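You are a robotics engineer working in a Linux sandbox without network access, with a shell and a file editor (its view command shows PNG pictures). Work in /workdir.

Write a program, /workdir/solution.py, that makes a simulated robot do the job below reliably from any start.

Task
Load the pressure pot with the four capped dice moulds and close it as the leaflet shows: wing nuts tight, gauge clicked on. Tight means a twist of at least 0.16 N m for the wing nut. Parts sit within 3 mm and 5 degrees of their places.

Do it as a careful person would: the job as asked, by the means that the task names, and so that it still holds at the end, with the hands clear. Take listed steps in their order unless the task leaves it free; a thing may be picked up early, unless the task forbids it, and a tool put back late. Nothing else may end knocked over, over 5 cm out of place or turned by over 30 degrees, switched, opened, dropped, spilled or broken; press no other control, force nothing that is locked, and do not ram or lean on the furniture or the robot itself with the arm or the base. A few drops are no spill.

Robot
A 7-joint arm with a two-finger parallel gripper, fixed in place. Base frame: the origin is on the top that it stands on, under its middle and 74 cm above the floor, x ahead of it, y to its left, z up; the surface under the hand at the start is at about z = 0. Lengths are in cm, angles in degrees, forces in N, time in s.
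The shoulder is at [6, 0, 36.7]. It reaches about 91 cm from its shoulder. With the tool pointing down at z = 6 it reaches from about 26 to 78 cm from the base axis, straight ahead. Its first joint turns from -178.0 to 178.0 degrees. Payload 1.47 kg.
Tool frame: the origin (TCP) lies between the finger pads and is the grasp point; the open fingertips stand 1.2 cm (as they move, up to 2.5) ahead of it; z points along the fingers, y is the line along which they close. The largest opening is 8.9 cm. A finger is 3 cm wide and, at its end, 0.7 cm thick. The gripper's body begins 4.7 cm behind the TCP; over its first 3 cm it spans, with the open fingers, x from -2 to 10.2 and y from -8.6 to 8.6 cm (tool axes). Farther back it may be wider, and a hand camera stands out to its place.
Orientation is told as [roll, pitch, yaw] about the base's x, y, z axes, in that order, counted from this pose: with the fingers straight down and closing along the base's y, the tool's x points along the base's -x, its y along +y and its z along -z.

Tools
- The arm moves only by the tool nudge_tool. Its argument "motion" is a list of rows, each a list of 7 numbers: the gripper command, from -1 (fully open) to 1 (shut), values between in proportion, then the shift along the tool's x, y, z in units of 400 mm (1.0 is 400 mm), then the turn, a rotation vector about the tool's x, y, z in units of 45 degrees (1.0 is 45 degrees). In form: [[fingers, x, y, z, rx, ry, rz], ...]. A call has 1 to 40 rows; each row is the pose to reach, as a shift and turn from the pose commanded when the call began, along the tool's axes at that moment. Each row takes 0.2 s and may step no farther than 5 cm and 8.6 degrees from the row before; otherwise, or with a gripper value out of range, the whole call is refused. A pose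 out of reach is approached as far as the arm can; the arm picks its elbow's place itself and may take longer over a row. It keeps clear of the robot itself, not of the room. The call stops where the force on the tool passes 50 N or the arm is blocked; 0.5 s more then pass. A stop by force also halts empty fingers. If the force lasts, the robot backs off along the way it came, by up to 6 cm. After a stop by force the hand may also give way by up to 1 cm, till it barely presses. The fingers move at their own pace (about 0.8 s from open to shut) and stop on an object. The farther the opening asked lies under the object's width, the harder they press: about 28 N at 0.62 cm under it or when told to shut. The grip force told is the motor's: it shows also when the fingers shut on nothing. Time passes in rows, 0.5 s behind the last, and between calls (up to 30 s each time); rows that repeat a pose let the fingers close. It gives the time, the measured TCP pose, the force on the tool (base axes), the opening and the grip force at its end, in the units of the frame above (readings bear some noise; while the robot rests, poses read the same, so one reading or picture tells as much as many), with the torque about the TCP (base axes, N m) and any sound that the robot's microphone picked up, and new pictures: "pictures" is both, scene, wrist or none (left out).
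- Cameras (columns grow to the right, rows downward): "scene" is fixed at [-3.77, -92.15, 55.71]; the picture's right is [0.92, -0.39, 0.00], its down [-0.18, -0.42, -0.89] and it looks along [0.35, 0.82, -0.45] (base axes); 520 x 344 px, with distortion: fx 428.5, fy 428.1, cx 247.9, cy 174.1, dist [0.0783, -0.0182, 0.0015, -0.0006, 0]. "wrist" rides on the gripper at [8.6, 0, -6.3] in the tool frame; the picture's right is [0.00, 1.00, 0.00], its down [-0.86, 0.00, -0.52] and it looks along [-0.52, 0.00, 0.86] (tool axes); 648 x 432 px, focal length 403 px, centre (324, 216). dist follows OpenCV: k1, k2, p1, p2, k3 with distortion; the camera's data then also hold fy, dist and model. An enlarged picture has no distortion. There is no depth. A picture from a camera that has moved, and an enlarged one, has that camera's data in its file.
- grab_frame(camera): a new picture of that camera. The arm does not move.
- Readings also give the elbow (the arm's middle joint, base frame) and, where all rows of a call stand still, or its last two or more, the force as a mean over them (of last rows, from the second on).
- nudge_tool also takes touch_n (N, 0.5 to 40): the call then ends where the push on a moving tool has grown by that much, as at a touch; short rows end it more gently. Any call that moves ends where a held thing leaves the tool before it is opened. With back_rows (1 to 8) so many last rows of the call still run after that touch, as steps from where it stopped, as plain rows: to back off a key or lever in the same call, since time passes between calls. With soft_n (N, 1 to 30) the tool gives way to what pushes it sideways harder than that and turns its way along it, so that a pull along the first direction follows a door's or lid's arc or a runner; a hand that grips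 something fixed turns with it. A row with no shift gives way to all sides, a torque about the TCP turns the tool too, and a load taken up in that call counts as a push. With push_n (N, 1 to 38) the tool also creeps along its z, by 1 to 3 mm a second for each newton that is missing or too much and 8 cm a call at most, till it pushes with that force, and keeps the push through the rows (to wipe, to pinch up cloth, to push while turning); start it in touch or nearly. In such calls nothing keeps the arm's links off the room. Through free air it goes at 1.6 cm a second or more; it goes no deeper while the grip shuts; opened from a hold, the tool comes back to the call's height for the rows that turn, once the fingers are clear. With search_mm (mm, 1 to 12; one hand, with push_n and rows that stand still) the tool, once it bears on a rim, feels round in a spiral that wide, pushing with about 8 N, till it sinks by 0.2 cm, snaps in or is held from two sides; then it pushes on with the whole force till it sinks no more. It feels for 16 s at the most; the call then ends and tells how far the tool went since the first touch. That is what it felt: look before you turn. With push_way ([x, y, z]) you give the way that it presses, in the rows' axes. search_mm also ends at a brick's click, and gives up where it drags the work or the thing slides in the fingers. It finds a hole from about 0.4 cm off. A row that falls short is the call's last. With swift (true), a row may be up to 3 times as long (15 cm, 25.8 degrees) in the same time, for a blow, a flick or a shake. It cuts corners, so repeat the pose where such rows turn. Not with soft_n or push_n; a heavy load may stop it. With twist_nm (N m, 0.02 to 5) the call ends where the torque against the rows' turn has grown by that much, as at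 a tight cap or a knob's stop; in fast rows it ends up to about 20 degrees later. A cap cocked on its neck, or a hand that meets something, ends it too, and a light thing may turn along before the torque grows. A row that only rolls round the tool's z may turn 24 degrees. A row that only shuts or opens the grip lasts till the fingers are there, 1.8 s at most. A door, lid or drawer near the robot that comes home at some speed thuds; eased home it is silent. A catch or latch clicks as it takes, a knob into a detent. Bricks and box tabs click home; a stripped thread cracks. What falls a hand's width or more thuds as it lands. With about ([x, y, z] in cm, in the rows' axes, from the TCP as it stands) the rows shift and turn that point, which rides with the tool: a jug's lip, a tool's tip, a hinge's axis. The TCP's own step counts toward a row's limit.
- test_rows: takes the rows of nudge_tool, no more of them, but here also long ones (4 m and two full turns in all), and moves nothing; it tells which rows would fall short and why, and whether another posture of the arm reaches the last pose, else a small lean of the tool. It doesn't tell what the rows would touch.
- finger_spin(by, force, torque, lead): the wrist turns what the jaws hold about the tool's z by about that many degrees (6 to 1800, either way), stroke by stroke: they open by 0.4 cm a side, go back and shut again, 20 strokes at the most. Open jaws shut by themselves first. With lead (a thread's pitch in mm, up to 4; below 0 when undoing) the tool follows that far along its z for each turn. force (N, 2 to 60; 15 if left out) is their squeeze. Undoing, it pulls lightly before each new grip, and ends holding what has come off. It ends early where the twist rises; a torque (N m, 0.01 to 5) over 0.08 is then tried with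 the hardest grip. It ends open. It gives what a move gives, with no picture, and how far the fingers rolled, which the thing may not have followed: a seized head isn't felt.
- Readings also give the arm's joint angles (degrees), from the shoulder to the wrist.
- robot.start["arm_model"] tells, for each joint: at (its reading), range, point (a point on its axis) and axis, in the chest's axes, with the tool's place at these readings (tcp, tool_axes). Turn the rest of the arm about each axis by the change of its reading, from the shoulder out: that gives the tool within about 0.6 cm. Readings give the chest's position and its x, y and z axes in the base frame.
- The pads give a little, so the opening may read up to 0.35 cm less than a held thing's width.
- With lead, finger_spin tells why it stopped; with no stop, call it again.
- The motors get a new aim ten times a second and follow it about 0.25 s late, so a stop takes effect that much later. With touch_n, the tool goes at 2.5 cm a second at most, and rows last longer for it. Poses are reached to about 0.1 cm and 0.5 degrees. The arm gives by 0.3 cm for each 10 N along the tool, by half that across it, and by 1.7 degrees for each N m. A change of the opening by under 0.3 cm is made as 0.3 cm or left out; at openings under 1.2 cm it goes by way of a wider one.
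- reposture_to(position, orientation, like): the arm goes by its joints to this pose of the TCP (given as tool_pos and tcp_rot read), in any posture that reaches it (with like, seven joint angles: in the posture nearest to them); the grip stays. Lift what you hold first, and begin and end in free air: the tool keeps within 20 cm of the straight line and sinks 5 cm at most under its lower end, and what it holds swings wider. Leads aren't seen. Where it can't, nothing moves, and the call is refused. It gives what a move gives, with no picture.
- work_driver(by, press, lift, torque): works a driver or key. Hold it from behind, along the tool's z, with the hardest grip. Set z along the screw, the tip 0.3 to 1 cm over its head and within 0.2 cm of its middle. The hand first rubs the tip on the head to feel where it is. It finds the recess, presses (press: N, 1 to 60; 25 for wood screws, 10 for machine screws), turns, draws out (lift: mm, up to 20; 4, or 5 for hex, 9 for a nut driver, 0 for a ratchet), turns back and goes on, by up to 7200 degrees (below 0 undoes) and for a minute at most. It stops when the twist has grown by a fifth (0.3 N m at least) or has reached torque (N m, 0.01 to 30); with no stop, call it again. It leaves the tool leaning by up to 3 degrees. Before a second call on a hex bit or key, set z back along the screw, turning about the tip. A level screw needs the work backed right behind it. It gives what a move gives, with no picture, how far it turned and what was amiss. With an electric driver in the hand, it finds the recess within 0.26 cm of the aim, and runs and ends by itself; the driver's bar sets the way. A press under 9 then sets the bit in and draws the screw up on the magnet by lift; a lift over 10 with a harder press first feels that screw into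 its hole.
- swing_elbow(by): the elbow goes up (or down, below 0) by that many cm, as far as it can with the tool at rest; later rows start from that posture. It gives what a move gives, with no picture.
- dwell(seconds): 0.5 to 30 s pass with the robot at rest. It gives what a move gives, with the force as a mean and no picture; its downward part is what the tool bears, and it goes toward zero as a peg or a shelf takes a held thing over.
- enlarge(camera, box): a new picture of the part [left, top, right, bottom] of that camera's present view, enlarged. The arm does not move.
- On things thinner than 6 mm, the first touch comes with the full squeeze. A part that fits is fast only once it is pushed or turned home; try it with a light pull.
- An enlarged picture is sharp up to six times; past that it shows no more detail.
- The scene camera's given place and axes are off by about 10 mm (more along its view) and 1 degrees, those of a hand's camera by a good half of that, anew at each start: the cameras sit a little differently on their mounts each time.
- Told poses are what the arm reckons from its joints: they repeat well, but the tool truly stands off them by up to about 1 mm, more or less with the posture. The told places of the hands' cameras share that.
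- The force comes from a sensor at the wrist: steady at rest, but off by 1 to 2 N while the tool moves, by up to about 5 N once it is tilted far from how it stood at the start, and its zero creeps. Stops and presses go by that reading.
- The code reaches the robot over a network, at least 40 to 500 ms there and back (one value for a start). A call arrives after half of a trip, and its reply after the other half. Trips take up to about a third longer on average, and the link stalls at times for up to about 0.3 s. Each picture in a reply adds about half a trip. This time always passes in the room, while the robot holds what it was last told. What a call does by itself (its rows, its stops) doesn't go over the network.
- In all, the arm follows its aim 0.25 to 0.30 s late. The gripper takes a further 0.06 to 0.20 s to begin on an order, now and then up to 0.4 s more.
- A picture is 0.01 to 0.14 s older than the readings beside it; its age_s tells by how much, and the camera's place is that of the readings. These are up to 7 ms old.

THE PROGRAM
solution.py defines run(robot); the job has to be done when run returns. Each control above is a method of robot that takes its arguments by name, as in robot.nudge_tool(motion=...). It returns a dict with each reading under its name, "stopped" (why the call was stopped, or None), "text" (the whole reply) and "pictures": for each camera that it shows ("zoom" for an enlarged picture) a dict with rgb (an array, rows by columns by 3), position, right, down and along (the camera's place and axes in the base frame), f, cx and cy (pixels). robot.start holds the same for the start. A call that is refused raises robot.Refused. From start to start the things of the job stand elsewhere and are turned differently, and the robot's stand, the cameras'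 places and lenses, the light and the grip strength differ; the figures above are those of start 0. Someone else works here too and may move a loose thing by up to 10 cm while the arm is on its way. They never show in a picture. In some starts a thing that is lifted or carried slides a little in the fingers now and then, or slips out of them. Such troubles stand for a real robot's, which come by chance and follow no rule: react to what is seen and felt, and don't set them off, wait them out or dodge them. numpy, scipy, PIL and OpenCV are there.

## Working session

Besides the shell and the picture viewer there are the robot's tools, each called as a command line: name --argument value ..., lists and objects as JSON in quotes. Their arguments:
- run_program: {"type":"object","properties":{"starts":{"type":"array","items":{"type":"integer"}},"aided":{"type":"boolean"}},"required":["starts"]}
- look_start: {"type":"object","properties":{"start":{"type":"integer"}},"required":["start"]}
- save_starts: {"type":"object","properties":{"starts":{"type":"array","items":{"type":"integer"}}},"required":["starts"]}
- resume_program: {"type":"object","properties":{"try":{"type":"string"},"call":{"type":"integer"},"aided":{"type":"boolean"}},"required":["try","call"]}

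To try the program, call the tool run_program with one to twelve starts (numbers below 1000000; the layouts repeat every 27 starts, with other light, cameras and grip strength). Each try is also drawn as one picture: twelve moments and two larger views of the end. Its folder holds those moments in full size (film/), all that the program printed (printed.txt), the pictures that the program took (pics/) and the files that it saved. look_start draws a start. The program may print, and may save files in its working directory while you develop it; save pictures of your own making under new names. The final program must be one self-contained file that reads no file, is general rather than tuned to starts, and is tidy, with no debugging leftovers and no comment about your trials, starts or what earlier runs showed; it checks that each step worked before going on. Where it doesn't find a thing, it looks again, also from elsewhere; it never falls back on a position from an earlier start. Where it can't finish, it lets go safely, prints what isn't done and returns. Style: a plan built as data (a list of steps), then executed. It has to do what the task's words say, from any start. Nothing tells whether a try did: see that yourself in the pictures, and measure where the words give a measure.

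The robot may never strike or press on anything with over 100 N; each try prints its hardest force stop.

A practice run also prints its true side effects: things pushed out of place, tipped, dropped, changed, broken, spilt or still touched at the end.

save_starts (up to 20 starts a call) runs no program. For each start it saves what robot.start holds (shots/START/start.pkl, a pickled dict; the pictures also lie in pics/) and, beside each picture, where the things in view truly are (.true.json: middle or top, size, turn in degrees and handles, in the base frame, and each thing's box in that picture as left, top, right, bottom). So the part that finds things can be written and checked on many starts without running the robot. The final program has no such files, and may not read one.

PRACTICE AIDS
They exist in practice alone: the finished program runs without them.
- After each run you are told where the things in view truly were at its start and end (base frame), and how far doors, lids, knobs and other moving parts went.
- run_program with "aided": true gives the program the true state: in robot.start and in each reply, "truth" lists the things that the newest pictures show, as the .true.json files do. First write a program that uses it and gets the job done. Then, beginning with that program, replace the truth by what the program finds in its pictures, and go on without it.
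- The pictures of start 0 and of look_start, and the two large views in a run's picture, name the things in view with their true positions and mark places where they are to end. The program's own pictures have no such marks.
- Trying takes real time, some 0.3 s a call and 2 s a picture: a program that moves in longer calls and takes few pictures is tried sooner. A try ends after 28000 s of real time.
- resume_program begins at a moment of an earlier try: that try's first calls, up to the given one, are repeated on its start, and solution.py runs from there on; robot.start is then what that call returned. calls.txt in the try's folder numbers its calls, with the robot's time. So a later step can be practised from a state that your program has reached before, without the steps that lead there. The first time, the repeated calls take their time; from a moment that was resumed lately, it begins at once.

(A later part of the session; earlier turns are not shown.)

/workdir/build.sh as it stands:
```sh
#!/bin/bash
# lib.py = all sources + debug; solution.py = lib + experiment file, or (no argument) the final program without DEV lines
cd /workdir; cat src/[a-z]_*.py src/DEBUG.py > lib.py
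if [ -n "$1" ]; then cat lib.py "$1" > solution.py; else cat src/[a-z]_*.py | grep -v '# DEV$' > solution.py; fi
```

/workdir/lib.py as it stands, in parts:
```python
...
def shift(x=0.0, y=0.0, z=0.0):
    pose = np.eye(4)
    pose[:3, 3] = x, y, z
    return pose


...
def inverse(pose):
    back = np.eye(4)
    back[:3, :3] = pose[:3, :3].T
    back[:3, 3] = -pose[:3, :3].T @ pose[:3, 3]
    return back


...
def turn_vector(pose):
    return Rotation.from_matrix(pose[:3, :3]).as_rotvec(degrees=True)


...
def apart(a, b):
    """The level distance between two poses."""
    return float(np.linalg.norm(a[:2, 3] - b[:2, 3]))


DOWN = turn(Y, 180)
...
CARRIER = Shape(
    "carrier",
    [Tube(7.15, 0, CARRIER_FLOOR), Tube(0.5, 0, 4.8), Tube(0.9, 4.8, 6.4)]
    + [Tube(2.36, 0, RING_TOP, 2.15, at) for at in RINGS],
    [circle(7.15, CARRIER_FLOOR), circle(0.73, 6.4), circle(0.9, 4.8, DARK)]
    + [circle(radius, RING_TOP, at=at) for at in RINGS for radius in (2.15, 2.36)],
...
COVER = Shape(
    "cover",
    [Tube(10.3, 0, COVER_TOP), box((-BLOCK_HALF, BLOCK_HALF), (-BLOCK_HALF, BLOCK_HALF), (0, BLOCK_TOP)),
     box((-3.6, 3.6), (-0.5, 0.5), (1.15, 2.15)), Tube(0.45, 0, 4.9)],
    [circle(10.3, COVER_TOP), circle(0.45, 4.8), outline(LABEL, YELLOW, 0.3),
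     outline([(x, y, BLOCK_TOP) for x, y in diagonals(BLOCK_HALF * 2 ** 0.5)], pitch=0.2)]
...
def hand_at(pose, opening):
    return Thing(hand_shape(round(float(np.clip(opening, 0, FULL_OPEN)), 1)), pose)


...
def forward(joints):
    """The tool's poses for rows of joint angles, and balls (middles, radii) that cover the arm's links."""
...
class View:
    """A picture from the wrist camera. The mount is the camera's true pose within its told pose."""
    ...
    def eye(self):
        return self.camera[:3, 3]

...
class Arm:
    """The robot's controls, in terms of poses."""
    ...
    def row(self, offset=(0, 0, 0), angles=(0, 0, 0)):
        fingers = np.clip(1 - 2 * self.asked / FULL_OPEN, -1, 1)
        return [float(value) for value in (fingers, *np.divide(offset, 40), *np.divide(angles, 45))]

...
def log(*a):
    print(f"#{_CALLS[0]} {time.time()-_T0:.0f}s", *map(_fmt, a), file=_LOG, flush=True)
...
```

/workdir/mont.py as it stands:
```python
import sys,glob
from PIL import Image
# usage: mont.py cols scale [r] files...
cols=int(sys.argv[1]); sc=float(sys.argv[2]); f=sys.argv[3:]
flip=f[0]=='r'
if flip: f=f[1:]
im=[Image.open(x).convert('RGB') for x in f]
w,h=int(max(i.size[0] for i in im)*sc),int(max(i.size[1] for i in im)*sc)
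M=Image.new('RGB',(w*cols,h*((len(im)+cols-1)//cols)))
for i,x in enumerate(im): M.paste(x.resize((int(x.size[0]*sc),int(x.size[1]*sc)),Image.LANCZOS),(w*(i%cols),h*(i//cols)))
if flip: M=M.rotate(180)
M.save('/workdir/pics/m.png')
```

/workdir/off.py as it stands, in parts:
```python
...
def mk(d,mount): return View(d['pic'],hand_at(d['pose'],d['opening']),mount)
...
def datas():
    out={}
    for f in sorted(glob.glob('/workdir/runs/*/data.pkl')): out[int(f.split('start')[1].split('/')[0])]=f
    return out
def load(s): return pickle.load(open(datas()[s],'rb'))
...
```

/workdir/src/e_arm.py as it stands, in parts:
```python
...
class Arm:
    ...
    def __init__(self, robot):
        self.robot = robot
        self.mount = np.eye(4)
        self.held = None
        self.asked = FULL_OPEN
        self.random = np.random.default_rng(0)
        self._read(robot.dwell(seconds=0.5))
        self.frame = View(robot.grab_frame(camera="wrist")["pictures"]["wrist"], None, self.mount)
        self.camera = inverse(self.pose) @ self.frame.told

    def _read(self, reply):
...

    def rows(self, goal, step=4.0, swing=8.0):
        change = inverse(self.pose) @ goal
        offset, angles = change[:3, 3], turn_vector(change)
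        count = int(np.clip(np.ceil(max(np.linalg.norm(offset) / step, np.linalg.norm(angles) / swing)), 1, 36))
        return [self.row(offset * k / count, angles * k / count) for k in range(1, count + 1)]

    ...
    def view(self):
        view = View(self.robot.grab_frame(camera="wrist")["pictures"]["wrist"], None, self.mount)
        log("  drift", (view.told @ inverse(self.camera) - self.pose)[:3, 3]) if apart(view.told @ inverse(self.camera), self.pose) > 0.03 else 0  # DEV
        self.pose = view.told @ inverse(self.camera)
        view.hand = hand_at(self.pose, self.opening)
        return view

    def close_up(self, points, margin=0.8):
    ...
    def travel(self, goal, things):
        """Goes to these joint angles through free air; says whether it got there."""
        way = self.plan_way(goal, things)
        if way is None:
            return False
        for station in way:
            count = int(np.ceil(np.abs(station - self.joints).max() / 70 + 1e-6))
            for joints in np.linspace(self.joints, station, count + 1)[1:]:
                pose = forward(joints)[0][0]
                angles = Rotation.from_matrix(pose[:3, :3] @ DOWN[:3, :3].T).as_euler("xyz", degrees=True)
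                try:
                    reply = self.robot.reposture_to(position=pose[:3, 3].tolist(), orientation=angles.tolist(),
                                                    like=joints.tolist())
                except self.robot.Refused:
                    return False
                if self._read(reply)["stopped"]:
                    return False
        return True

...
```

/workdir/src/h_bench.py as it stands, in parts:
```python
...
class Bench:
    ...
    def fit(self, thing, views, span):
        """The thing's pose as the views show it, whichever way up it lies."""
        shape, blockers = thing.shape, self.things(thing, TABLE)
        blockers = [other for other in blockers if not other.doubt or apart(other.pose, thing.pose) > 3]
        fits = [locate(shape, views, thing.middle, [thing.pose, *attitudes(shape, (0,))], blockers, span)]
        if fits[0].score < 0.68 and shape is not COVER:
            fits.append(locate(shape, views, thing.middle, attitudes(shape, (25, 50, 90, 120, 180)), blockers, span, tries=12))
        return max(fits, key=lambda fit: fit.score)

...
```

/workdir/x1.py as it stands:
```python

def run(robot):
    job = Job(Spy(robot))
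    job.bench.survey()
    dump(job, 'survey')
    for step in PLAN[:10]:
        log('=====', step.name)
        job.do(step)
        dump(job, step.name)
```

```bash
cd /workdir && python - <<'E'
def sub(f,a,b,c=1):
    s=open(f).read(); assert a in s,(f,a); open(f,'w').write(s.replace(a,b) if c==0 else s.replace(a,b,c))
sub('src/e_arm.py','''        view = View(self.robot.grab_frame(camera="wrist")["pictures"]["wrist"], None, self.mount)
        log("  drift", (view.told @ inverse(self.camera) - self.pose)[:3, 3]) if apart(view.told @ inverse(self.camera), self.pose) > 0.03 else 0  # DEV
        self.pose = view.told @ inverse(self.camera)
        view.hand = hand_at(self.pose, self.opening)
        return view
''','''        picture = self.robot.grab_frame(camera="wrist")["pictures"]["wrist"]
        log("  drift", np.array(picture["position"]) - (self.pose @ self.camera)[:3, 3]) if np.linalg.norm(np.array(picture["position"]) - (self.pose @ self.camera)[:3, 3]) > 0.04 else 0  # DEV
        return View(picture, hand_at(self.pose, self.opening), self.mount)
''')
sub('src/e_arm.py','''                    return False
        return True
''','''                    return False
        self.rest()
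        return True
''')
sub('src/e_arm.py','''        self._read(robot.dwell(seconds=0.5))
''','''        self.rest()
''')
sub('src/e_arm.py','''    def rows(self, goal,''','''    def rest(self, seconds=0.5):
        return self._read(self.robot.dwell(seconds=seconds))

    def rows(self, goal,''')
sub('src/h_bench.py','shape is not COVER:\n            fits','shape not in (COVER, CARRIER):\n            fits')
E
./build.sh x1.py
```

```text
(no output)
```

run_program --starts '[0]' --aided true

```text
start 0: the program crashed; ended at 696 s after 385 calls; force stops 0; side effects: none; picture: runs/014_start0/film.png
truly, at the start (base frame, cm): mould carrier middle [22.5, 21.0, 4.2], turned -90.0 degrees; dice mould middle [18.5, 39.5, 2.5], turned 90.0 degrees; mould cap middle [37.5, 39.5, 1.9], turned 90.0 degrees; dice mould middle [18.5, 32.1, 2.5], turned 90.0 degrees; mould cap middle [33.7, 46.9, 0.9], turned 66.0 degrees; dice mould middle [26.0, 39.5, 2.5], turned 90.0 degrees; mould cap middle [44.7, 34.1, 1.9], turned -40.0 degrees; dice mould middle [28.2, 33.4, 2.5], turned 135.0 degrees; mould cap middle [41.1, 2.6, 1.9], turned -138.0 degrees; pot cover middle [42.8, -37.9, 3.5], turned 91.0 degrees; wing nut middle [9.1, -14.2, 1.1], turned 66.0 degrees; wing nut middle [24.7, -34.6, 2.1], turned -49.0 degrees; wing nut middle [8.3, -26.2, 1.1], turned 103.0 degrees; wing nut middle [20.4, -42.9, 2.1], turned -58.0 degrees; pressure gauge middle [33.6, -17.0, 2.9], turned 106.0 degrees; pressure pot middle [26.5, 0.0, 6.0], turned -90.0 degrees
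truly, at the end (base frame, cm): mould carrier middle [26.6, 0.1, 5.1], turned -180.0 degrees; dice mould middle [23.4, 3.2, 3.8], turned 89.0 degrees; mould cap middle [37.5, 39.5, 1.9], turned 90.0 degrees; mould cap middle [33.7, 46.9, 0.9], turned 66.0 degrees; dice mould middle [29.7, 3.2, 3.8], turned 89.0 degrees; mould cap middle [29.9, -3.0, 5.6], turned -84.0 degrees; mould cap middle [42.6, 10.8, 1.9], turned -139.0 degrees; pot cover middle [42.8, -37.9, 3.5], turned 91.0 degrees; wing nut middle [9.1, -14.2, 1.1], turned 66.0 degrees; wing nut middle [24.7, -34.6, 2.1], turned -49.0 degrees; wing nut middle [8.3, -26.2, 1.1], turned 103.0 degrees; wing nut middle [20.4, -42.9, 2.1], turned -58.0 degrees; pressure gauge middle [33.6, -17.0, 2.9], turned 106.0 degrees; blue carrying board middle [30.0, 0.0, 0.5], turned -90.0 degrees; pressure pot middle [26.5, 0.0, 6.0], turned -90.0 degrees; pot leaflet middle [59.4, 3.4, 13.3], turned -89.0 degrees
Traceback (most recent call last):
  File "solution.py", line 1609, in run
    job.do(step)
    ~~~~~~^^^^^^
  File "solution.py", line 1545, in do
    self.check(step, self.put(step, *self.fetch(step)))
                                     ~~~~~~~~~~^^^^^^
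  File "solution.py", line 1541, in fetch
    self.take(thing, grasp, views, place.poses(grasp.hold))
    ~~~~~~~~~^^^^^^^^^^^^^^^^^^^^^^^^^^^^^^^^^^^^^^^^^^^^^^
  File "solution.py", line 1463, in take
    raise Trouble("the jaws did not close on it")
<run_path>.Trouble: the jaws did not close on it
```

```bash
cd /workdir && cut -c1-200 runs/014_start0/log.txt
```

```text
#7 7s   drift [0.09 -0.07 0.04]
#10 10s   drift [0.10 -0.03 0.04]
#13 13s   drift [0.17 0.04 0.04]
#16 15s   drift [0.12 0.08 0.05]
#19 18s   drift [0.07 0.12 0.03]
#22 21s   drift [-0.02 0.10 0.06]
#25 32s   drift [0.02 0.08 0.03]
#28 36s   drift [0.16 0.05 -0.01]
#31 38s   drift [0.10 -0.04 -0.00]
#34 41s REFUSED reposture_to it found no way there; nothing moved
#38 46s   drift [-0.02 -0.04 0.02]
#41 52s   drift [0.05 -0.04 -0.01]
#44 55s   drift [0.11 0.06 -0.03]
#44 56s pot [26.52 0.10 1.01] -89.87 0.68 mount [-0.37 0.24 0.50] [-0.07 -0.67 0.09]
#47 59s   drift [0.14 -0.04 0.03]
#50 64s   drift [0.08 0.12 0.03]
#50 89s survey [('cov', 43, -38, 0.77), ('car', 23, 21, 0.58), ('mou', 26, 40, 0.62), ('mou', 19, 40, 0.61), ('mou', 19, 32, 0.61), ('mou', 28, 34, 0.6), ('cap', 45, 34, 0.76), ('cap', 38, 40, 0.75), 
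#50 89s STATE survey clock 83.90
#50 89s ===== carrier
#57 108s inspect carrier 2 [22.49 21.10 4.06] tilt 0.65 score 0.52 | err [-0.01 0.10 -0.14] tilt 0 yawerr 0.05
#64 115s hover [0.03 -0.07 0.07] 0.42 | err [0.02 0.02 -0.07] tilt 0 yawerr -0.44
#64 116s final | err [-0.00 0.09 0.03] tilt 0 yawerr -0.08
#70 121s grip 1.80 21.60 [0.20 0.00 0.40] [-0.02 0.02 0.03]
#71 122s   drift [-0.07 0.00 -0.02]
#71 122s gripped [0.04 0.01 -0.02] [-0.26 -0.08 0.01] 0.45 | err [0.01 -0.06 0.00] tilt 0 yawerr -0.30
#73 124s lifted 1.80 [0.20 0.10 -1.10] None
#80 131s   drift [0.01 0.07 -0.01]
#80 131s in hand [0.01 -0.00 -0.01] [-0.05 0.19 -0.03] 0.42 | err [0.02 -0.01 -0.01] tilt 0 yawerr -0.60
#80 131s base pot [-0.01 -0.04 0.07] [-0.01 0.00 0.50] 0.48 | err [0.01 0.06 0.03] tilt 0 yawerr 0.62
#82 138s down [0.00 0.00] [0.08 -0.01 -0.03] [-0.30 0.50 0.70] [-0.04 -0.05 0.00] stopped in row 33:
#88 143s   drift [0.07 0.09 0.03]
#91 146s REFUSED reposture_to it found no way there; nothing moved
#92 146s REFUSED reposture_to it found no way there; nothing moved
#95 149s   refit pot [0.01 -0.02 -0.00] 0.70 | err [0.04 0.08 -0.04] tilt 0 yawerr 0.03
#95 149s check carrier [0.00 0.08 -0.12] [0.68 0.71 0.09] 0.47 | err [-0.02 -0.07 -0.11] tilt 0 yawerr 0.12
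#95 149s STATE carrier clock 186.70
#95 149s ===== mould 1
#103 159s inspect mould 2 [28.19 33.45 2.60] tilt 0.41 score 0.81 | err [-0.01 0.05 0.10] tilt 0 yawerr -0.17
#110 168s hover [0.07 -0.02 0.03] 0.72 | err [0.07 0.03 0.13] tilt 0 yawerr -0.21
#110 169s final | err [0.05 0.05 0.13] tilt 0 yawerr -0.41
#116 174s grip 3.84 26.00 [0.20 -0.20 0.40] [-0.04 -0.00 0.05]
#117 175s   drift [0.05 -0.01 -0.01]
#117 175s gripped [-0.31 -0.03 0.25] [-0.06 2.50 0.02] 0.49 | err [0.04 0.05 0.00] tilt 0 yawerr -0.30
#119 177s lifted 3.84 [0.30 0.00 -0.20] None
#120 179s REFUSED reposture_to it found no way there; nothing moved
#127 189s in hand [0.12 -0.00 -0.18] [-0.02 -2.34 -0.00] 0.64 | err [0.01 -0.03 -0.04] tilt 0 yawerr 0.12
#127 189s base carrier [-0.08 0.12 0.02] [0.00 0.01 0.64] 0.40 | err [-0.07 0.09 0.03] tilt 0 yawerr 0.76
#127 189s base pot [-0.08 -0.05 -0.00] [0.08 0.05 -0.02] 0.67 | err [-0.04 0.02 -0.04] tilt 0 yawerr 0.01
#132 200s down [0.00 0.00] [0.04 0.01 0.19] [-0.20 0.80 0.60] [-0.09 0.00 -0.03] stopped in row 12:
#138 206s   drift [0.01 0.09 0.02]
#141 208s   drift [0.02 -0.05 -0.01]
#141 208s   refit pot [-0.06 -0.02 0.00] 0.66 | err [-0.03 0.06 -0.04] tilt 0 yawerr -0.21
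#141 209s   refit carrier [-0.04 -0.01 0.00] 0.44 | err [-0.03 -0.04 0.01] tilt 0 yawerr -0.67
#141 209s check mould 1 [-0.04 0.21 0.04] [0.13 -1.61 0.71] 0.62 | err [-0.04 -0.01 0.05] tilt 0 yawerr 0.04
#141 209s STATE mould 1 clock 269.60
#141 209s ===== mould 2
#149 218s inspect mould 2 [26.00 39.53 2.63] tilt 0.38 score 0.80 | err [-0.00 0.03 0.13] tilt 0 yawerr -0.22
#154 225s hover [0.06 -0.06 0.02] 0.75 | err [0.06 -0.03 0.15] tilt 0 yawerr -0.20
#154 225s final | err [0.07 -0.00 0.10] tilt 0 yawerr 0.03
#160 232s grip 3.84 26.20 [-0.30 -0.20 3.00] [0.04 -0.01 0.03]
#161 233s   drift [0.04 -0.03 -0.00]
#161 233s gripped [-0.35 -0.02 0.26] [-0.04 2.49 0.01] 0.47 | err [0.07 -0.01 -0.00] tilt 0 yawerr 0.45
#163 236s lifted 3.84 [0.30 -0.20 -0.60] None
#166 241s REFUSED reposture_to it found no way there; nothing moved
#172 251s in hand [-0.05 -0.01 -0.01] [-0.04 -0.42 0.01] 0.53 | err [-0.01 0.01 0.03] tilt 1 yawerr 0.23
#172 251s base carrier [0.04 0.05 0.03] [0.02 0.02 1.01] 0.40 | err [0.01 0.00 0.04] tilt 0 yawerr 0.34
#172 251s base pot [0.08 -0.00 0.03] [-0.02 0.02 -0.07] 0.69 | err [0.05 0.06 -0.01] tilt 0 yawerr -0.28
#177 262s down [0.00 0.00] [-0.01 0.05 -0.01] [-0.30 -0.20 1.30] [0.02 0.00 0.01] stopped in row 15:
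#183 268s   drift [0.12 -0.08 0.03]
#187 272s   drift [-0.04 0.02 0.03]
#187 272s   refit pot [0.06 -0.02 0.01] 0.60 | err [0.03 0.05 -0.03] tilt 0 yawerr -0.15
#187 272s   refit carrier [-0.04 -0.04 0.00] 0.43 | err [-0.07 -0.09 0.01] tilt 0 yawerr 0.01
#187 272s   refit mould 1 [0.02 -0.01 0.00] 0.57 | err [0.08 0.04 0.01] tilt 0 yawerr 0.05
#187 272s check mould 2 [-0.03 0.08 0.07] [-0.73 -1.38 -1.74] 0.66 | err [0.05 -0.00 0.08] tilt 0 yawerr -0.73
#187 272s STATE mould 2 clock 351.60
#187 272s ===== mould 3
#195 282s inspect mould 2 [18.52 39.51 2.61] tilt 1.48 score 0.66 | err [0.02 0.01 0.11] tilt 0 yawerr 0.53
#203 293s hover [0.04 0.07 0.01] 0.71 | err [0.06 0.08 0.12] tilt 0 yawerr 0.44
#203 294s final | err [0.05 0.07 0.11] tilt 0 yawerr -0.15
#209 299s grip 3.84 26.10 [0.40 0.10 0.20] [-0.05 0.05 0.07]
#210 300s   drift [0.12 0.01 -0.01]
#210 300s gripped [-0.30 -0.02 0.22] [-0.06 2.69 0.01] 0.32 | err [-0.02 0.02 0.00] tilt 0 yawerr 0.28
#212 303s lifted 3.84 [0.70 -0.10 -0.50] None
#213 305s REFUSED reposture_to it found no way there; nothing moved
#216 311s REFUSED reposture_to it found no way there; nothing moved
#221 319s   drift [0.11 0.01 -0.02]
#221 319s in hand [-0.04 -0.02 0.06] [-0.08 -0.06 0.02] 0.37 | err [-0.06 -0.01 0.03] tilt 0 yawerr -0.02
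#221 319s base carrier [0.06 0.08 0.01] [0.03 -0.01 0.32] 0.39 | err [-0.01 -0.01 0.02] tilt 0 yawerr 0.33
#221 319s base pot [-0.00 0.06 0.01] [-0.01 -0.04 0.25] 0.70 | err [0.02 0.11 -0.03] tilt 0 yawerr 0.11
#223 325s down [0.00 0.00] [0.00 0.04 0.54] [-0.70 -0.10 0.70] [0.04 -0.04 0.00] stopped in row 8: 
#229 333s down [0.17 0.00] [0.14 -0.01 0.66] [-0.30 0.50 0.50] [-0.09 0.04 0.02] stopped in row 8: 
#235 340s down [0.09 0.15] [0.10 0.15 0.58] [-0.90 -0.20 1.20] [-0.03 -0.03 0.00] stopped in row 8: 
#241 350s down [-0.08 0.15] [-0.10 0.06 -0.01] [0.20 -0.30 0.30] [0.05 0.00 -0.02] stopped in row 14:
#247 357s   drift [0.08 -0.06 0.03]
#252 363s   drift [0.08 0.11 0.02]
#252 363s   refit pot [0.00 0.00 -0.00] 0.64 | err [0.03 0.05 -0.04] tilt 0 yawerr -0.36
#252 363s   refit carrier [0.05 0.01 -0.00] 0.47 | err [-0.01 -0.07 0.01] tilt 0 yawerr -0.13
#252 363s   refit mould 1 [0.03 -0.01 0.00] 0.57 | err [0.01 0.03 0.01] tilt 0 yawerr 0.03
#252 363s   refit mould 2 [0.06 0.06 0.00] 0.61 | err [0.09 0.02 0.01] tilt 0 yawerr -0.71
#252 363s check mould 3 [-0.12 -0.10 -0.03] [0.07 1.20 0.02] 0.62 | err [0.09 0.04 -0.02] tilt 0 yawerr -0.11
#252 363s STATE mould 3 clock 466.70
#252 363s ===== mould 4
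#259 371s inspect mould 2 [18.54 32.14 2.60] tilt 1.02 score 0.68 | err [0.04 0.04 0.10] tilt 0 yawerr -0.32
#264 380s hover [0.04 -0.05 0.02] 0.69 | err [0.08 -0.01 0.12] tilt 0 yawerr -0.24
#264 380s final | err [0.08 0.01 0.10] tilt 0 yawerr -0.01
#270 386s grip 3.84 26.30 [0.20 0.20 0.10] [-0.01 -0.02 0.04]
#271 387s   drift [0.05 -0.06 -0.00]
#271 387s gripped [-0.12 -0.02 -0.05] [0.02 -0.18 -0.00] 0.35 | err [0.08 0.03 0.00] tilt 0 yawerr -0.04
#273 391s lifted 3.84 [0.50 0.00 -0.90] None
#279 401s   drift [0.03 0.10 -0.00]
#279 401s in hand [-0.10 -0.03 0.15] [-0.10 0.00 0.02] 0.61 | err [-0.09 -0.04 -0.05] tilt 1 yawerr -0.06
#279 401s base carrier [0.04 0.11 0.01] [0.01 -0.02 0.51] 0.38 | err [0.03 0.04 0.02] tilt 0 yawerr 0.38
#279 401s base pot [-0.05 0.05 0.01] [0.07 -0.09 0.31] 0.65 | err [-0.02 0.09 -0.03] tilt 0 yawerr -0.05
#284 412s down [0.00 0.00] [-0.07 0.03 0.62] [-0.30 0.20 0.60] [-0.02 0.01 0.01] stopped in row 9: 
#290 420s down [0.17 0.00] [0.11 -0.00 0.70] [-0.40 0.60 0.60] [-0.06 -0.02 0.01] stopped in row 6: 
#295 427s down [0.09 0.15] [0.09 0.08 0.71] [-0.10 -0.30 0.40] [0.04 0.06 0.00] stopped in row 7: 
#301 434s down [-0.08 0.15] [-0.06 0.14 0.70] [-0.20 0.30 0.60] [-0.06 -0.02 0.01] stopped in row 8: 
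#307 443s down [-0.17 0.00] [-0.17 0.02 0.04] [0.20 -0.50 1.20] [0.07 0.03 -0.02] stopped in row 14:
#313 450s   drift [0.11 0.09 0.01]
#316 453s   drift [-0.01 0.06 -0.01]
#316 453s   refit pot [-0.03 0.01 0.00] 0.62 | err [0.00 0.05 -0.04] tilt 0 yawerr 0.11
#316 453s   refit carrier [0.04 0.10 0.00] 0.38 | err [0.02 0.02 0.01] tilt 0 yawerr 1.08
#316 453s   refit mould 1 [-0.02 0.09 0.00] 0.55 | err [-0.01 0.02 0.01] tilt 0 yawerr 1.05
#316 453s   refit mould 2 [0.02 0.12 0.00] 0.56 | err [0.11 0.14 0.01] tilt 0 yawerr -0.93
#316 453s   refit mould 3 [-0.01 0.02 0.00] 0.54 | err [-0.02 0.08 0.01] tilt 0 yawerr 0.85
#316 454s check mould 4 [-0.11 -0.16 0.07] [-0.07 0.72 -1.77] 0.54 | err [0.01 0.04 0.08] tilt 0 yawerr 0.30
#316 454s STATE mould 4 clock 570.50
#316 454s ===== cap 1
#324 464s inspect cap 2 [44.71 34.15 2.02] tilt 1.58 score 0.64 | err [0.01 0.05 0.12] tilt 0 yawerr 0.00
#331 473s hover [-0.03 -0.04 0.10] 0.79 | err [-0.02 0.00 0.21] tilt 0 yawerr -0.00
#331 473s final | err [0.03 0.01 0.15] tilt 0 yawerr -0.00
#337 480s grip 3.84 26.60 [0.00 -0.40 2.20] [0.04 -0.11 0.10]
#338 481s   drift [-0.05 -0.02 0.01]
#338 481s gripped [-0.19 -0.02 0.04] [-0.05 -0.95 0.00] 0.64 | err [0.04 0.02 -0.00] tilt 0 yawerr 0.00
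#340 484s lifted 3.84 [0.60 0.10 -0.10] None
#347 495s   drift [-0.05 0.04 0.03]
#347 495s in hand [-0.03 0.00 0.05] [0.02 -0.34 0.00] 0.60 | err [-0.02 -0.07 -0.00] tilt 0 yawerr -0.00
#347 495s base mould 1 [-0.01 -0.02 0.03] [0.00 0.01 -0.08] 0.59 | err [-0.02 -0.00 0.05] tilt 0 yawerr 0.97
#347 495s base carrier [-0.01 -0.02 -0.00] [-0.02 -0.01 -0.86] 0.42 | err [0.01 0.00 0.01] tilt 0 yawerr 0.22
#347 495s base pot [-0.01 -0.00 0.03] [0.03 -0.01 0.04] 0.75 | err [-0.01 0.05 -0.00] tilt 0 yawerr 0.15
#352 505s down [0.00 0.00] [-0.01 -0.10 -0.02] [-0.20 0.10 2.50] [-0.06 0.01 0.00] stopped in row 13:
#358 513s   drift [0.05 0.12 0.05]
#362 517s   drift [0.06 -0.03 0.02]
#362 517s   refit pot [-0.02 0.04 0.00] 0.62 | err [-0.01 0.09 -0.03] tilt 0 yawerr -0.43
#362 517s   refit carrier [-0.06 0.06 -0.00] 0.45 | err [-0.04 0.09 0.01] tilt 0 yawerr 1.43
#362 517s   refit mould 1 [0.04 0.19 -0.00] 0.70 | err [0.03 0.21 0.01] tilt 0 yawerr 1.05
#362 517s   refit mould 2 [-0.06 -0.01 0.00] 0.61 | err [0.05 0.12 0.01] tilt 0 yawerr -0.92
#362 517s   refit mould 3 [-0.06 0.08 0.00] 0.59 | err [-0.07 0.17 0.01] tilt 0 yawerr 0.82
#362 517s   refit mould 4 [-0.06 0.03 0.00] 0.50 | err [-0.06 0.08 0.01] tilt 0 yawerr 0.32
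#362 517s check cap 1 [0.12 -0.07 0.14] [-0.46 1.43 0.03] 0.63 | err [-0.03 0.07 0.16] tilt 0 yawerr -0.00
#362 517s STATE cap 1 clock 650.70
#362 517s ===== cap 2
#371 528s inspect cap 2 [41.12 2.71 2.03] tilt 0.31 score 0.84 | err [0.02 0.11 0.13] tilt 0 yawerr -0.00
#380 541s hover [-0.02 -0.11 0.04] 0.77 | err [-0.00 -0.01 0.17] tilt 0 yawerr 0.00
#380 541s final | err [0.06 -0.00 0.08] tilt 0 yawerr -0.00
#383 545s grip 3.20 0.10 [0.20 0.10 -0.10] [-0.01 0.01 0.03]
```

```bash
cd /workdir && cat > t14.py <<'E'
from off import *
for s in (0,8):
    d=load(s); L=d['cal']+d['survey']+[x for t,g in d['nuts']+d['round'] for x in g]
    C=np.array([inverse(x['pose'])@mk(x,np.eye(4)).told for x in L]); 
    print(s,len(L),C[:,:3,3].mean(0),C[:,:3,3].std(0),np.std([turn_vector(inverse(C[0])@c) for c in C],0))
    A=np.vstack([np.c_[x['pose'][:3,:3],np.eye(3)] for x in L]); b=np.concatenate([np.array(x['pic']['position'])-x['pose'][:3,3] for x in L])
    w=np.linalg.lstsq(A,b,rcond=None)[0]; print(w.round(3),(A@w-b).std())
print(L[0]['pic']['position'],L[0]['pic']['right'])
E
python t14.py; ls runs/014_start0/pics | head -100 | tr '\n' ' '; grep -n 'grab_frame\|enlarge' runs/014_start0/calls.txt | wc -l
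```

```text
0 20 [ 8.63 -0.03 -6.36] [0.05 0.05 0.03] [0.11 0.18 0.15]
[ 8.59 -0.01 -6.24  0.06  0.    0.13] 0.03231784074850301
8 22 [ 8.65  0.   -6.37] [0.04 0.07 0.03] [0.09 0.09 0.07]
[ 8.61  0.   -6.28  0.04 -0.07  0.09] 0.026304845683980484
[ 36.9  -18.23  35.78] [-0.51 -0.86  0.  ]
000_scene.json 000_scene.png 000_wrist.json 000_wrist.png 002_wrist.json 002_wrist.png 008_wrist.json 008_wrist.png 012_wrist.json 012_wrist.png 016_wrist.json 016_wrist.png 019_wrist.json 019_wrist.png 023_wrist.json 023_wrist.png 027_wrist.json 027_wrist.png 031_wrist.json 031_wrist.png 035_wrist.json 035_wrist.png 038_wrist.json 038_wrist.png 047_wrist.json 047_wrist.png 051_wrist.json 051_wrist.png 055_wrist.json 055_wrist.png 059_wrist.json 059_wrist.png 063_wrist.json 063_wrist.png 068_zoom.json 068_zoom.png 072_zoom.json 072_zoom.png 080_zoom.json 080_zoom.png 089_wrist.json 089_wrist.png 099_wrist.json 099_wrist.png 109_wrist.json 109_wrist.png 117_wrist.json 117_wrist.png 123_zoom.json 123_zoom.png 126_zoom.json 126_zoom.png 134_zoom.json 134_zoom.png 142_wrist.json 142_wrist.png 153_wrist.json 153_wrist.png 166_wrist.json 166_wrist.png 169_wrist.json 169_wrist.png 175_zoom.json 175_zoom.png 178_zoom.json 178_zoom.png 184_zoom.json 184_zoom.png 191_wrist.json 191_wrist.png 204_wrist.json 204_wrist.png 216_wrist.json 216_wrist.png 220_wrist.json 220_wrist.png 225_zoom.json 225_zoom.png 229_zoom.json 229_zoom.png 238_zoom.json 238_zoom.png 245_wrist.json 245_wrist.png 257_wrist.json 257_wrist.png 285_wrist.json 285_wrist.png 290_wrist.json 290_wrist.png 295_zoom.json 295_zoom.png 298_zoom.json 298_zoom.png 303_zoom.json 303_zoom.png 311_wrist.json 311_wrist.png 319_wrist.json 319_wrist.png 60
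```

```bash
cd /workdir && cat > x2.py <<'E'

def run(robot):
    arm = Arm(robot); np.set_printoptions(precision=3, suppress=True, linewidth=200)
    def show(tag):
        v = arm.view(); C = inverse(arm.pose) @ v.told; F = forward(arm.joints)[0][0]
        print(tag, arm.pose[:3, 3], 'cam', v.told[:3, 3], 'C', C[:3, 3], turn_vector(inverse(arm.camera) @ C), 'fk', F[:3, 3] - arm.pose[:3, 3], file=_LOG, flush=True)
    show('start')
    for k in range(3): arm.rest(1); show('rest')
    for k in range(6): arm.run([arm.row((0.05, 0, 0))]); show('x.05')
    for k in range(3): arm.run([arm.row((0, 0, 0))]); show('zero')
    arm.rest(10); show('rest10')
    for k in range(4): arm.run([arm.row((0, 3, 0))]); show('y3'); arm.rest(); show('   rest')
    for k in range(4): arm.run([arm.row((0, 0, 0), (0, 0, 20 * j)) for j in (1, 2, 3)]); arm.rest(); show('roll')
E
./build.sh x2.py
```

```text
(no output)
```

run_program --starts '[0]'

```text
start 0: the program ran to its end; ended at 69 s after 57 calls; force stops 0; side effects: none; picture: runs/015_start0/film.png
truly, at the start (base frame, cm): mould carrier middle [22.5, 21.0, 4.2], turned -90.0 degrees; dice mould middle [18.5, 39.5, 2.5], turned 90.0 degrees; mould cap middle [37.5, 39.5, 1.9], turned 90.0 degrees; dice mould middle [18.5, 32.1, 2.5], turned 90.0 degrees; mould cap middle [33.7, 46.9, 0.9], turned 66.0 degrees; dice mould middle [26.0, 39.5, 2.5], turned 90.0 degrees; mould cap middle [44.7, 34.1, 1.9], turned -40.0 degrees; dice mould middle [28.2, 33.4, 2.5], turned 135.0 degrees; mould cap middle [41.1, 2.6, 1.9], turned -138.0 degrees; pot cover middle [42.8, -37.9, 3.5], turned 91.0 degrees; wing nut middle [9.1, -14.2, 1.1], turned 66.0 degrees; wing nut middle [24.7, -34.6, 2.1], turned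 -49.0 degrees; wing nut middle [8.3, -26.2, 1.1], turned 103.0 degrees; wing nut middle [20.4, -42.9, 2.1], turned -58.0 degrees; pressure gauge middle [33.6, -17.0, 2.9], turned 106.0 degrees; pressure pot middle [26.5, 0.0, 6.0], turned -90.0 degrees
truly, at the end (base frame, cm): mould carrier middle [22.5, 21.0, 4.2], turned -90.0 degrees; dice mould middle [18.5, 39.5, 2.5], turned 90.0 degrees; mould cap middle [37.5, 39.5, 1.9], turned 90.0 degrees; dice mould middle [18.5, 32.1, 2.5], turned 90.0 degrees; mould cap middle [33.7, 46.9, 0.9], turned 66.0 degrees; dice mould middle [26.0, 39.5, 2.5], turned 90.0 degrees; mould cap middle [44.7, 34.1, 1.9], turned -40.0 degrees; dice mould middle [28.2, 33.4, 2.5], turned 135.0 degrees; mould cap middle [41.1, 2.6, 1.9], turned -138.0 degrees; pot cover middle [42.8, -37.9, 3.5], turned 91.0 degrees; wing nut middle [9.1, -14.2, 1.1], turned 66.0 degrees; wing nut middle [24.7, -34.6, 2.1], turned -49.0 degrees; wing nut middle [8.3, -26.2, 1.1], turned 103.0 degrees; wing nut middle [20.4, -42.9, 2.1], turned -58.0 degrees; pressure gauge middle [33.6, -17.0, 2.9], turned 106.0 degrees; pressure pot middle [26.5, 0.0, 6.0], turned -90.0 degrees
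```

```bash
cd /workdir && grep -v drift runs/015_start0/log.txt; python mont.py 3 0.8 runs/014_start0/pics/{134_zoom,142_wrist,153_wrist,238_zoom,245_wrist,257_wrist}.png
```

```text
start [ 41.37 -20.72  32.81] cam [ 32.82 -20.68  39.18] C [ 8.55  0.04 -6.37] [0. 0. 0.] fk [-0.003  0.034 -0.042]
rest [ 41.37 -20.72  32.81] cam [ 32.82 -20.68  39.18] C [ 8.55  0.04 -6.37] [0. 0. 0.] fk [-0.003  0.034 -0.042]
rest [ 41.37 -20.72  32.81] cam [ 32.82 -20.68  39.18] C [ 8.55  0.04 -6.37] [ 0.     0.    -0.003] fk [-0.003  0.034 -0.042]
rest [ 41.37 -20.72  32.81] cam [ 32.82 -20.68  39.18] C [ 8.55  0.04 -6.37] [0. 0. 0.] fk [-0.003  0.034 -0.042]
x.05 [ 41.37 -20.72  32.81] cam [ 32.82 -20.68  39.18] C [ 8.55  0.04 -6.37] [0. 0. 0.] fk [-0.003  0.034 -0.042]
x.05 [ 41.27 -20.66  32.8 ] cam [ 32.7  -20.66  39.2 ] C [ 8.57  0.   -6.4 ] [-0.008  0.006 -0.023] fk [ 0.004  0.021 -0.037]
x.05 [ 41.28 -20.67  32.79] cam [ 32.7  -20.66  39.2 ] C [ 8.58  0.01 -6.41] [-0.008  0.006 -0.023] fk [-0.006  0.031 -0.027]
x.05 [ 41.15 -20.73  32.79] cam [ 32.59 -20.7   39.16] C [ 8.56  0.03 -6.37] [-0.016  0.022 -0.034] fk [ 0.012 -0.01   0.043]
x.05 [ 41.16 -20.72  32.79] cam [ 32.6  -20.7   39.16] C [ 8.56  0.02 -6.37] [-0.016  0.022 -0.034] fk [ 0.002 -0.02   0.043]
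x.05 [ 41.07 -20.68  32.8 ] cam [ 32.48 -20.65  39.17] C [ 8.59  0.03 -6.37] [-0.021 -0.    -0.016] fk [0.016 0.014 0.028]
zero [ 41.07 -20.68  32.8 ] cam [ 32.48 -20.65  39.17] C [ 8.59  0.03 -6.37] [-0.021 -0.    -0.019] fk [-0.001 -0.013  0.028]
zero [ 41.07 -20.68  32.8 ] cam [ 32.48 -20.65  39.17] C [ 8.59  0.03 -6.37] [-0.021 -0.    -0.019] fk [-0.001 -0.013  0.028]
zero [ 41.07 -20.68  32.8 ] cam [ 32.48 -20.65  39.17] C [ 8.59  0.03 -6.37] [-0.021 -0.    -0.019] fk [0.016 0.014 0.028]
rest10 [ 41.07 -20.68  32.8 ] cam [ 32.48 -20.65  39.17] C [ 8.59  0.03 -6.37] [-0.021 -0.    -0.019] fk [-0.001 -0.013  0.028]
y3 [ 41.05 -17.66  32.77] cam [ 32.48 -17.65  39.14] C [ 8.57  -0.001 -6.37 ] [-0.008  0.091  0.034] fk [-0.063  0.002 -0.006]
   rest [ 41.06 -17.69  32.77] cam [ 32.48 -17.66  39.14] C [ 8.58  0.03 -6.37] [-0.008  0.01  -0.013] fk [-0.    -0.069  0.077]
y3 [ 41.04 -14.69  32.75] cam [ 32.45 -14.68  39.14] C [ 8.59  -0.005 -6.39 ] [-0.003  0.056 -0.103] fk [-0.043 -0.015 -0.011]
   rest [ 41.06 -14.73  32.78] cam [ 32.46 -14.7   39.14] C [ 8.6   0.03 -6.36] [-0.008  0.008 -0.017] fk [ 0.002  0.039 -0.033]
y3 [ 41.04 -11.67  32.82] cam [ 32.49 -11.69  39.2 ] C [ 8.55 -0.02 -6.38] [-0.008  0.031 -0.022] fk [ 0.014  0.018 -0.008]
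   rest [ 41.04 -11.72  32.81] cam [ 32.49 -11.69  39.19] C [ 8.55  0.03 -6.38] [-0.008  0.023 -0.028] fk [-0.004  0.013  0.009]
y3 [41.1  -8.73 32.78] cam [32.51 -8.71 39.12] C [ 8.59   0.009 -6.34 ] [-0.013  0.112  0.031] fk [-0.009  0.008  0.018]
   rest [41.1  -8.74 32.78] cam [32.51 -8.71 39.12] C [ 8.59  0.03 -6.34] [-0.013  0.027 -0.021] fk [-0.003  0.052 -0.041]
roll [41.11 -8.7  32.81] cam [36.82 -1.22 39.18] C [ 8.623  0.025 -6.37 ] [ 0.094 -0.081 -0.124] fk [-0.033 -0.032 -0.02 ]
roll [40.96 -8.77 32.92] cam [39.26 -0.35 39.34] C [ 8.623  0.036 -6.375] [ 0.09  -0.121 -0.103] fk [-0.009 -0.004  0.   ]
roll [40.93 -8.86 33.02] cam [39.3  -0.45 39.43] C [ 8.6    0.027 -6.365] [ 0.1   -0.119 -0.114] fk [-0.005 -0.02  -0.024]
roll [40.83 -8.84 33.  ] cam [39.24 -0.4  39.44] C [ 8.622  0.072 -6.395] [ 0.117 -0.115 -0.119] fk [-0.014 -0.011  0.002]
```

View /workdir/pics/m.png

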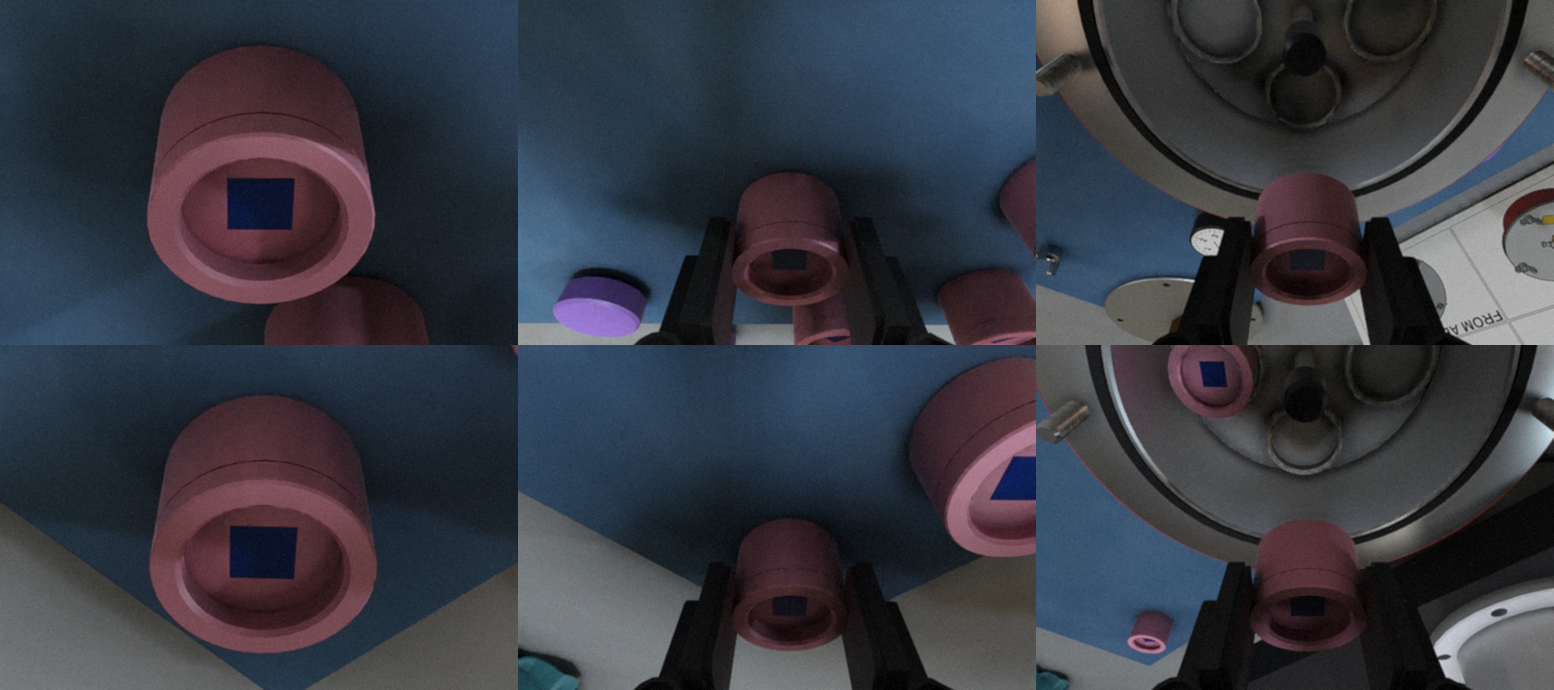

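```bash
cd /workdir && cat > t14.py <<'E'
from off import *
np.set_printoptions(precision=3)
C=[]
for s in range(40):
    r=pickle.load(open(f'shots/{s}/start.pkl','rb'))
    p=shift(*r['tool_pos']); p[:3,:3]=Rotation.from_euler('xyz',r['tcp_rot'],degrees=True).as_matrix()@DOWN[:3,:3]
    v=View(r['pictures']['wrist'],None,np.eye(4)); c=inverse(p)@v.told; C.append(c)
    if s<8: print(s,c[:3,3],turn_vector(c),v.focal,r['tool_pos'],r['arm_model']['tcp'] if 'tcp' in r['arm_model'] else r['arm_model'].keys(), r['chest position'])
C=np.array(C); print(C[:,:3,3].mean(0),C[:,:3,3].std(0),np.std([turn_vector(inverse(C[0])@c) for c in C],0))
for s in datas():
    d=load(s); L=d['cal']+d['survey']+[x for t,g in d['nuts']+d['round'] for x in g]
    A=np.vstack([np.c_[x['pose'][:3,:3],np.eye(3)] for x in L]); b=np.concatenate([np.array(x['pic']['position'])-x['pose'][:3,3] for x in L])
    w=np.linalg.lstsq(A,b,rcond=None)[0]; print(s,w.round(3),(A@w-b).std().round(3))
E
python t14.py
```

```text
0 [ 8.56  0.04 -6.37] [-24.455 -24.258  87.644] 402.7 [41.38, -20.7, 32.81] [41.38, -20.71, -3.89] [0.01, 0.0, 36.69]
1 [ 8.6    0.025 -6.38 ] [-24.393 -24.375  87.622] 402.7 [33.9, -31.24, 36.35] [33.9, -31.25, -0.35] [-0.0, -0.02, 36.71]
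2 [ 8.641  0.005 -6.375] [-24.457 -24.532  87.539] 402.7 [36.62, -28.41, 38.08] [36.62, -28.41, 1.39] [-0.01, -0.01, 36.71]
3 [ 8.63 -0.04 -6.38] [-24.453 -24.501  87.554] 402.7 [44.78, 28.3, 35.27] [44.79, 28.29, -1.41] [-0.0, 0.01, 36.7]
4 [ 8.64 -0.06 -6.36] [-24.349 -24.442  87.516] 402.7 [45.52, 8.54, 35.98] [45.52, 8.53, -0.74] [0.0, 0.0, 36.7]
5 [ 8.6   -0.055 -6.35 ] [-24.512 -24.324  87.584] 402.7 [24.48, 36.82, 29.6] [24.51, 36.81, -7.11] [0.01, -0.01, 36.68]
6 [ 8.67  -0.045 -6.36 ] [-24.52  -24.374  87.56 ] 402.7 [27.68, -26.8, 33.76] [27.68, -26.83, -2.93] [-0.01, 0.01, 36.69]
7 [ 8.6   -0.033 -6.33 ] [-24.458 -24.363  87.583] 402.7 [46.26, 1.3, 33.85] [46.26, 1.29, -2.87] [-0.0, -0.0, 36.69]
[ 8.615 -0.003 -6.365] [0.038 0.037 0.018] [0.056 0.05  0.054]
0 [ 8.592 -0.005 -6.241  0.055  0.002  0.13 ] 0.032
10 [ 8.614 -0.003 -6.322 -0.039 -0.033  0.055] 0.028
11 [ 8.612  0.016 -6.272 -0.005  0.034  0.101] 0.037
14 [ 8.622 -0.003 -6.287  0.033  0.009  0.085] 0.022
15 [ 8.613  0.004 -6.324  0.011 -0.048  0.041] 0.026
2 [ 8.593  0.027 -6.268 -0.021 -0.009  0.093] 0.029
23 [ 8.623 -0.009 -6.315  0.049 -0.015  0.062] 0.03
26 [ 8.597  0.001 -6.269 -0.026 -0.067  0.097] 0.028
4 [ 8.617 -0.005 -6.292 -0.005 -0.045  0.079] 0.027
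5 [ 8.619 -0.012 -6.3    0.007 -0.045  0.058] 0.029
8 [ 8.607  0.003 -6.284  0.039 -0.071  0.087] 0.026
```

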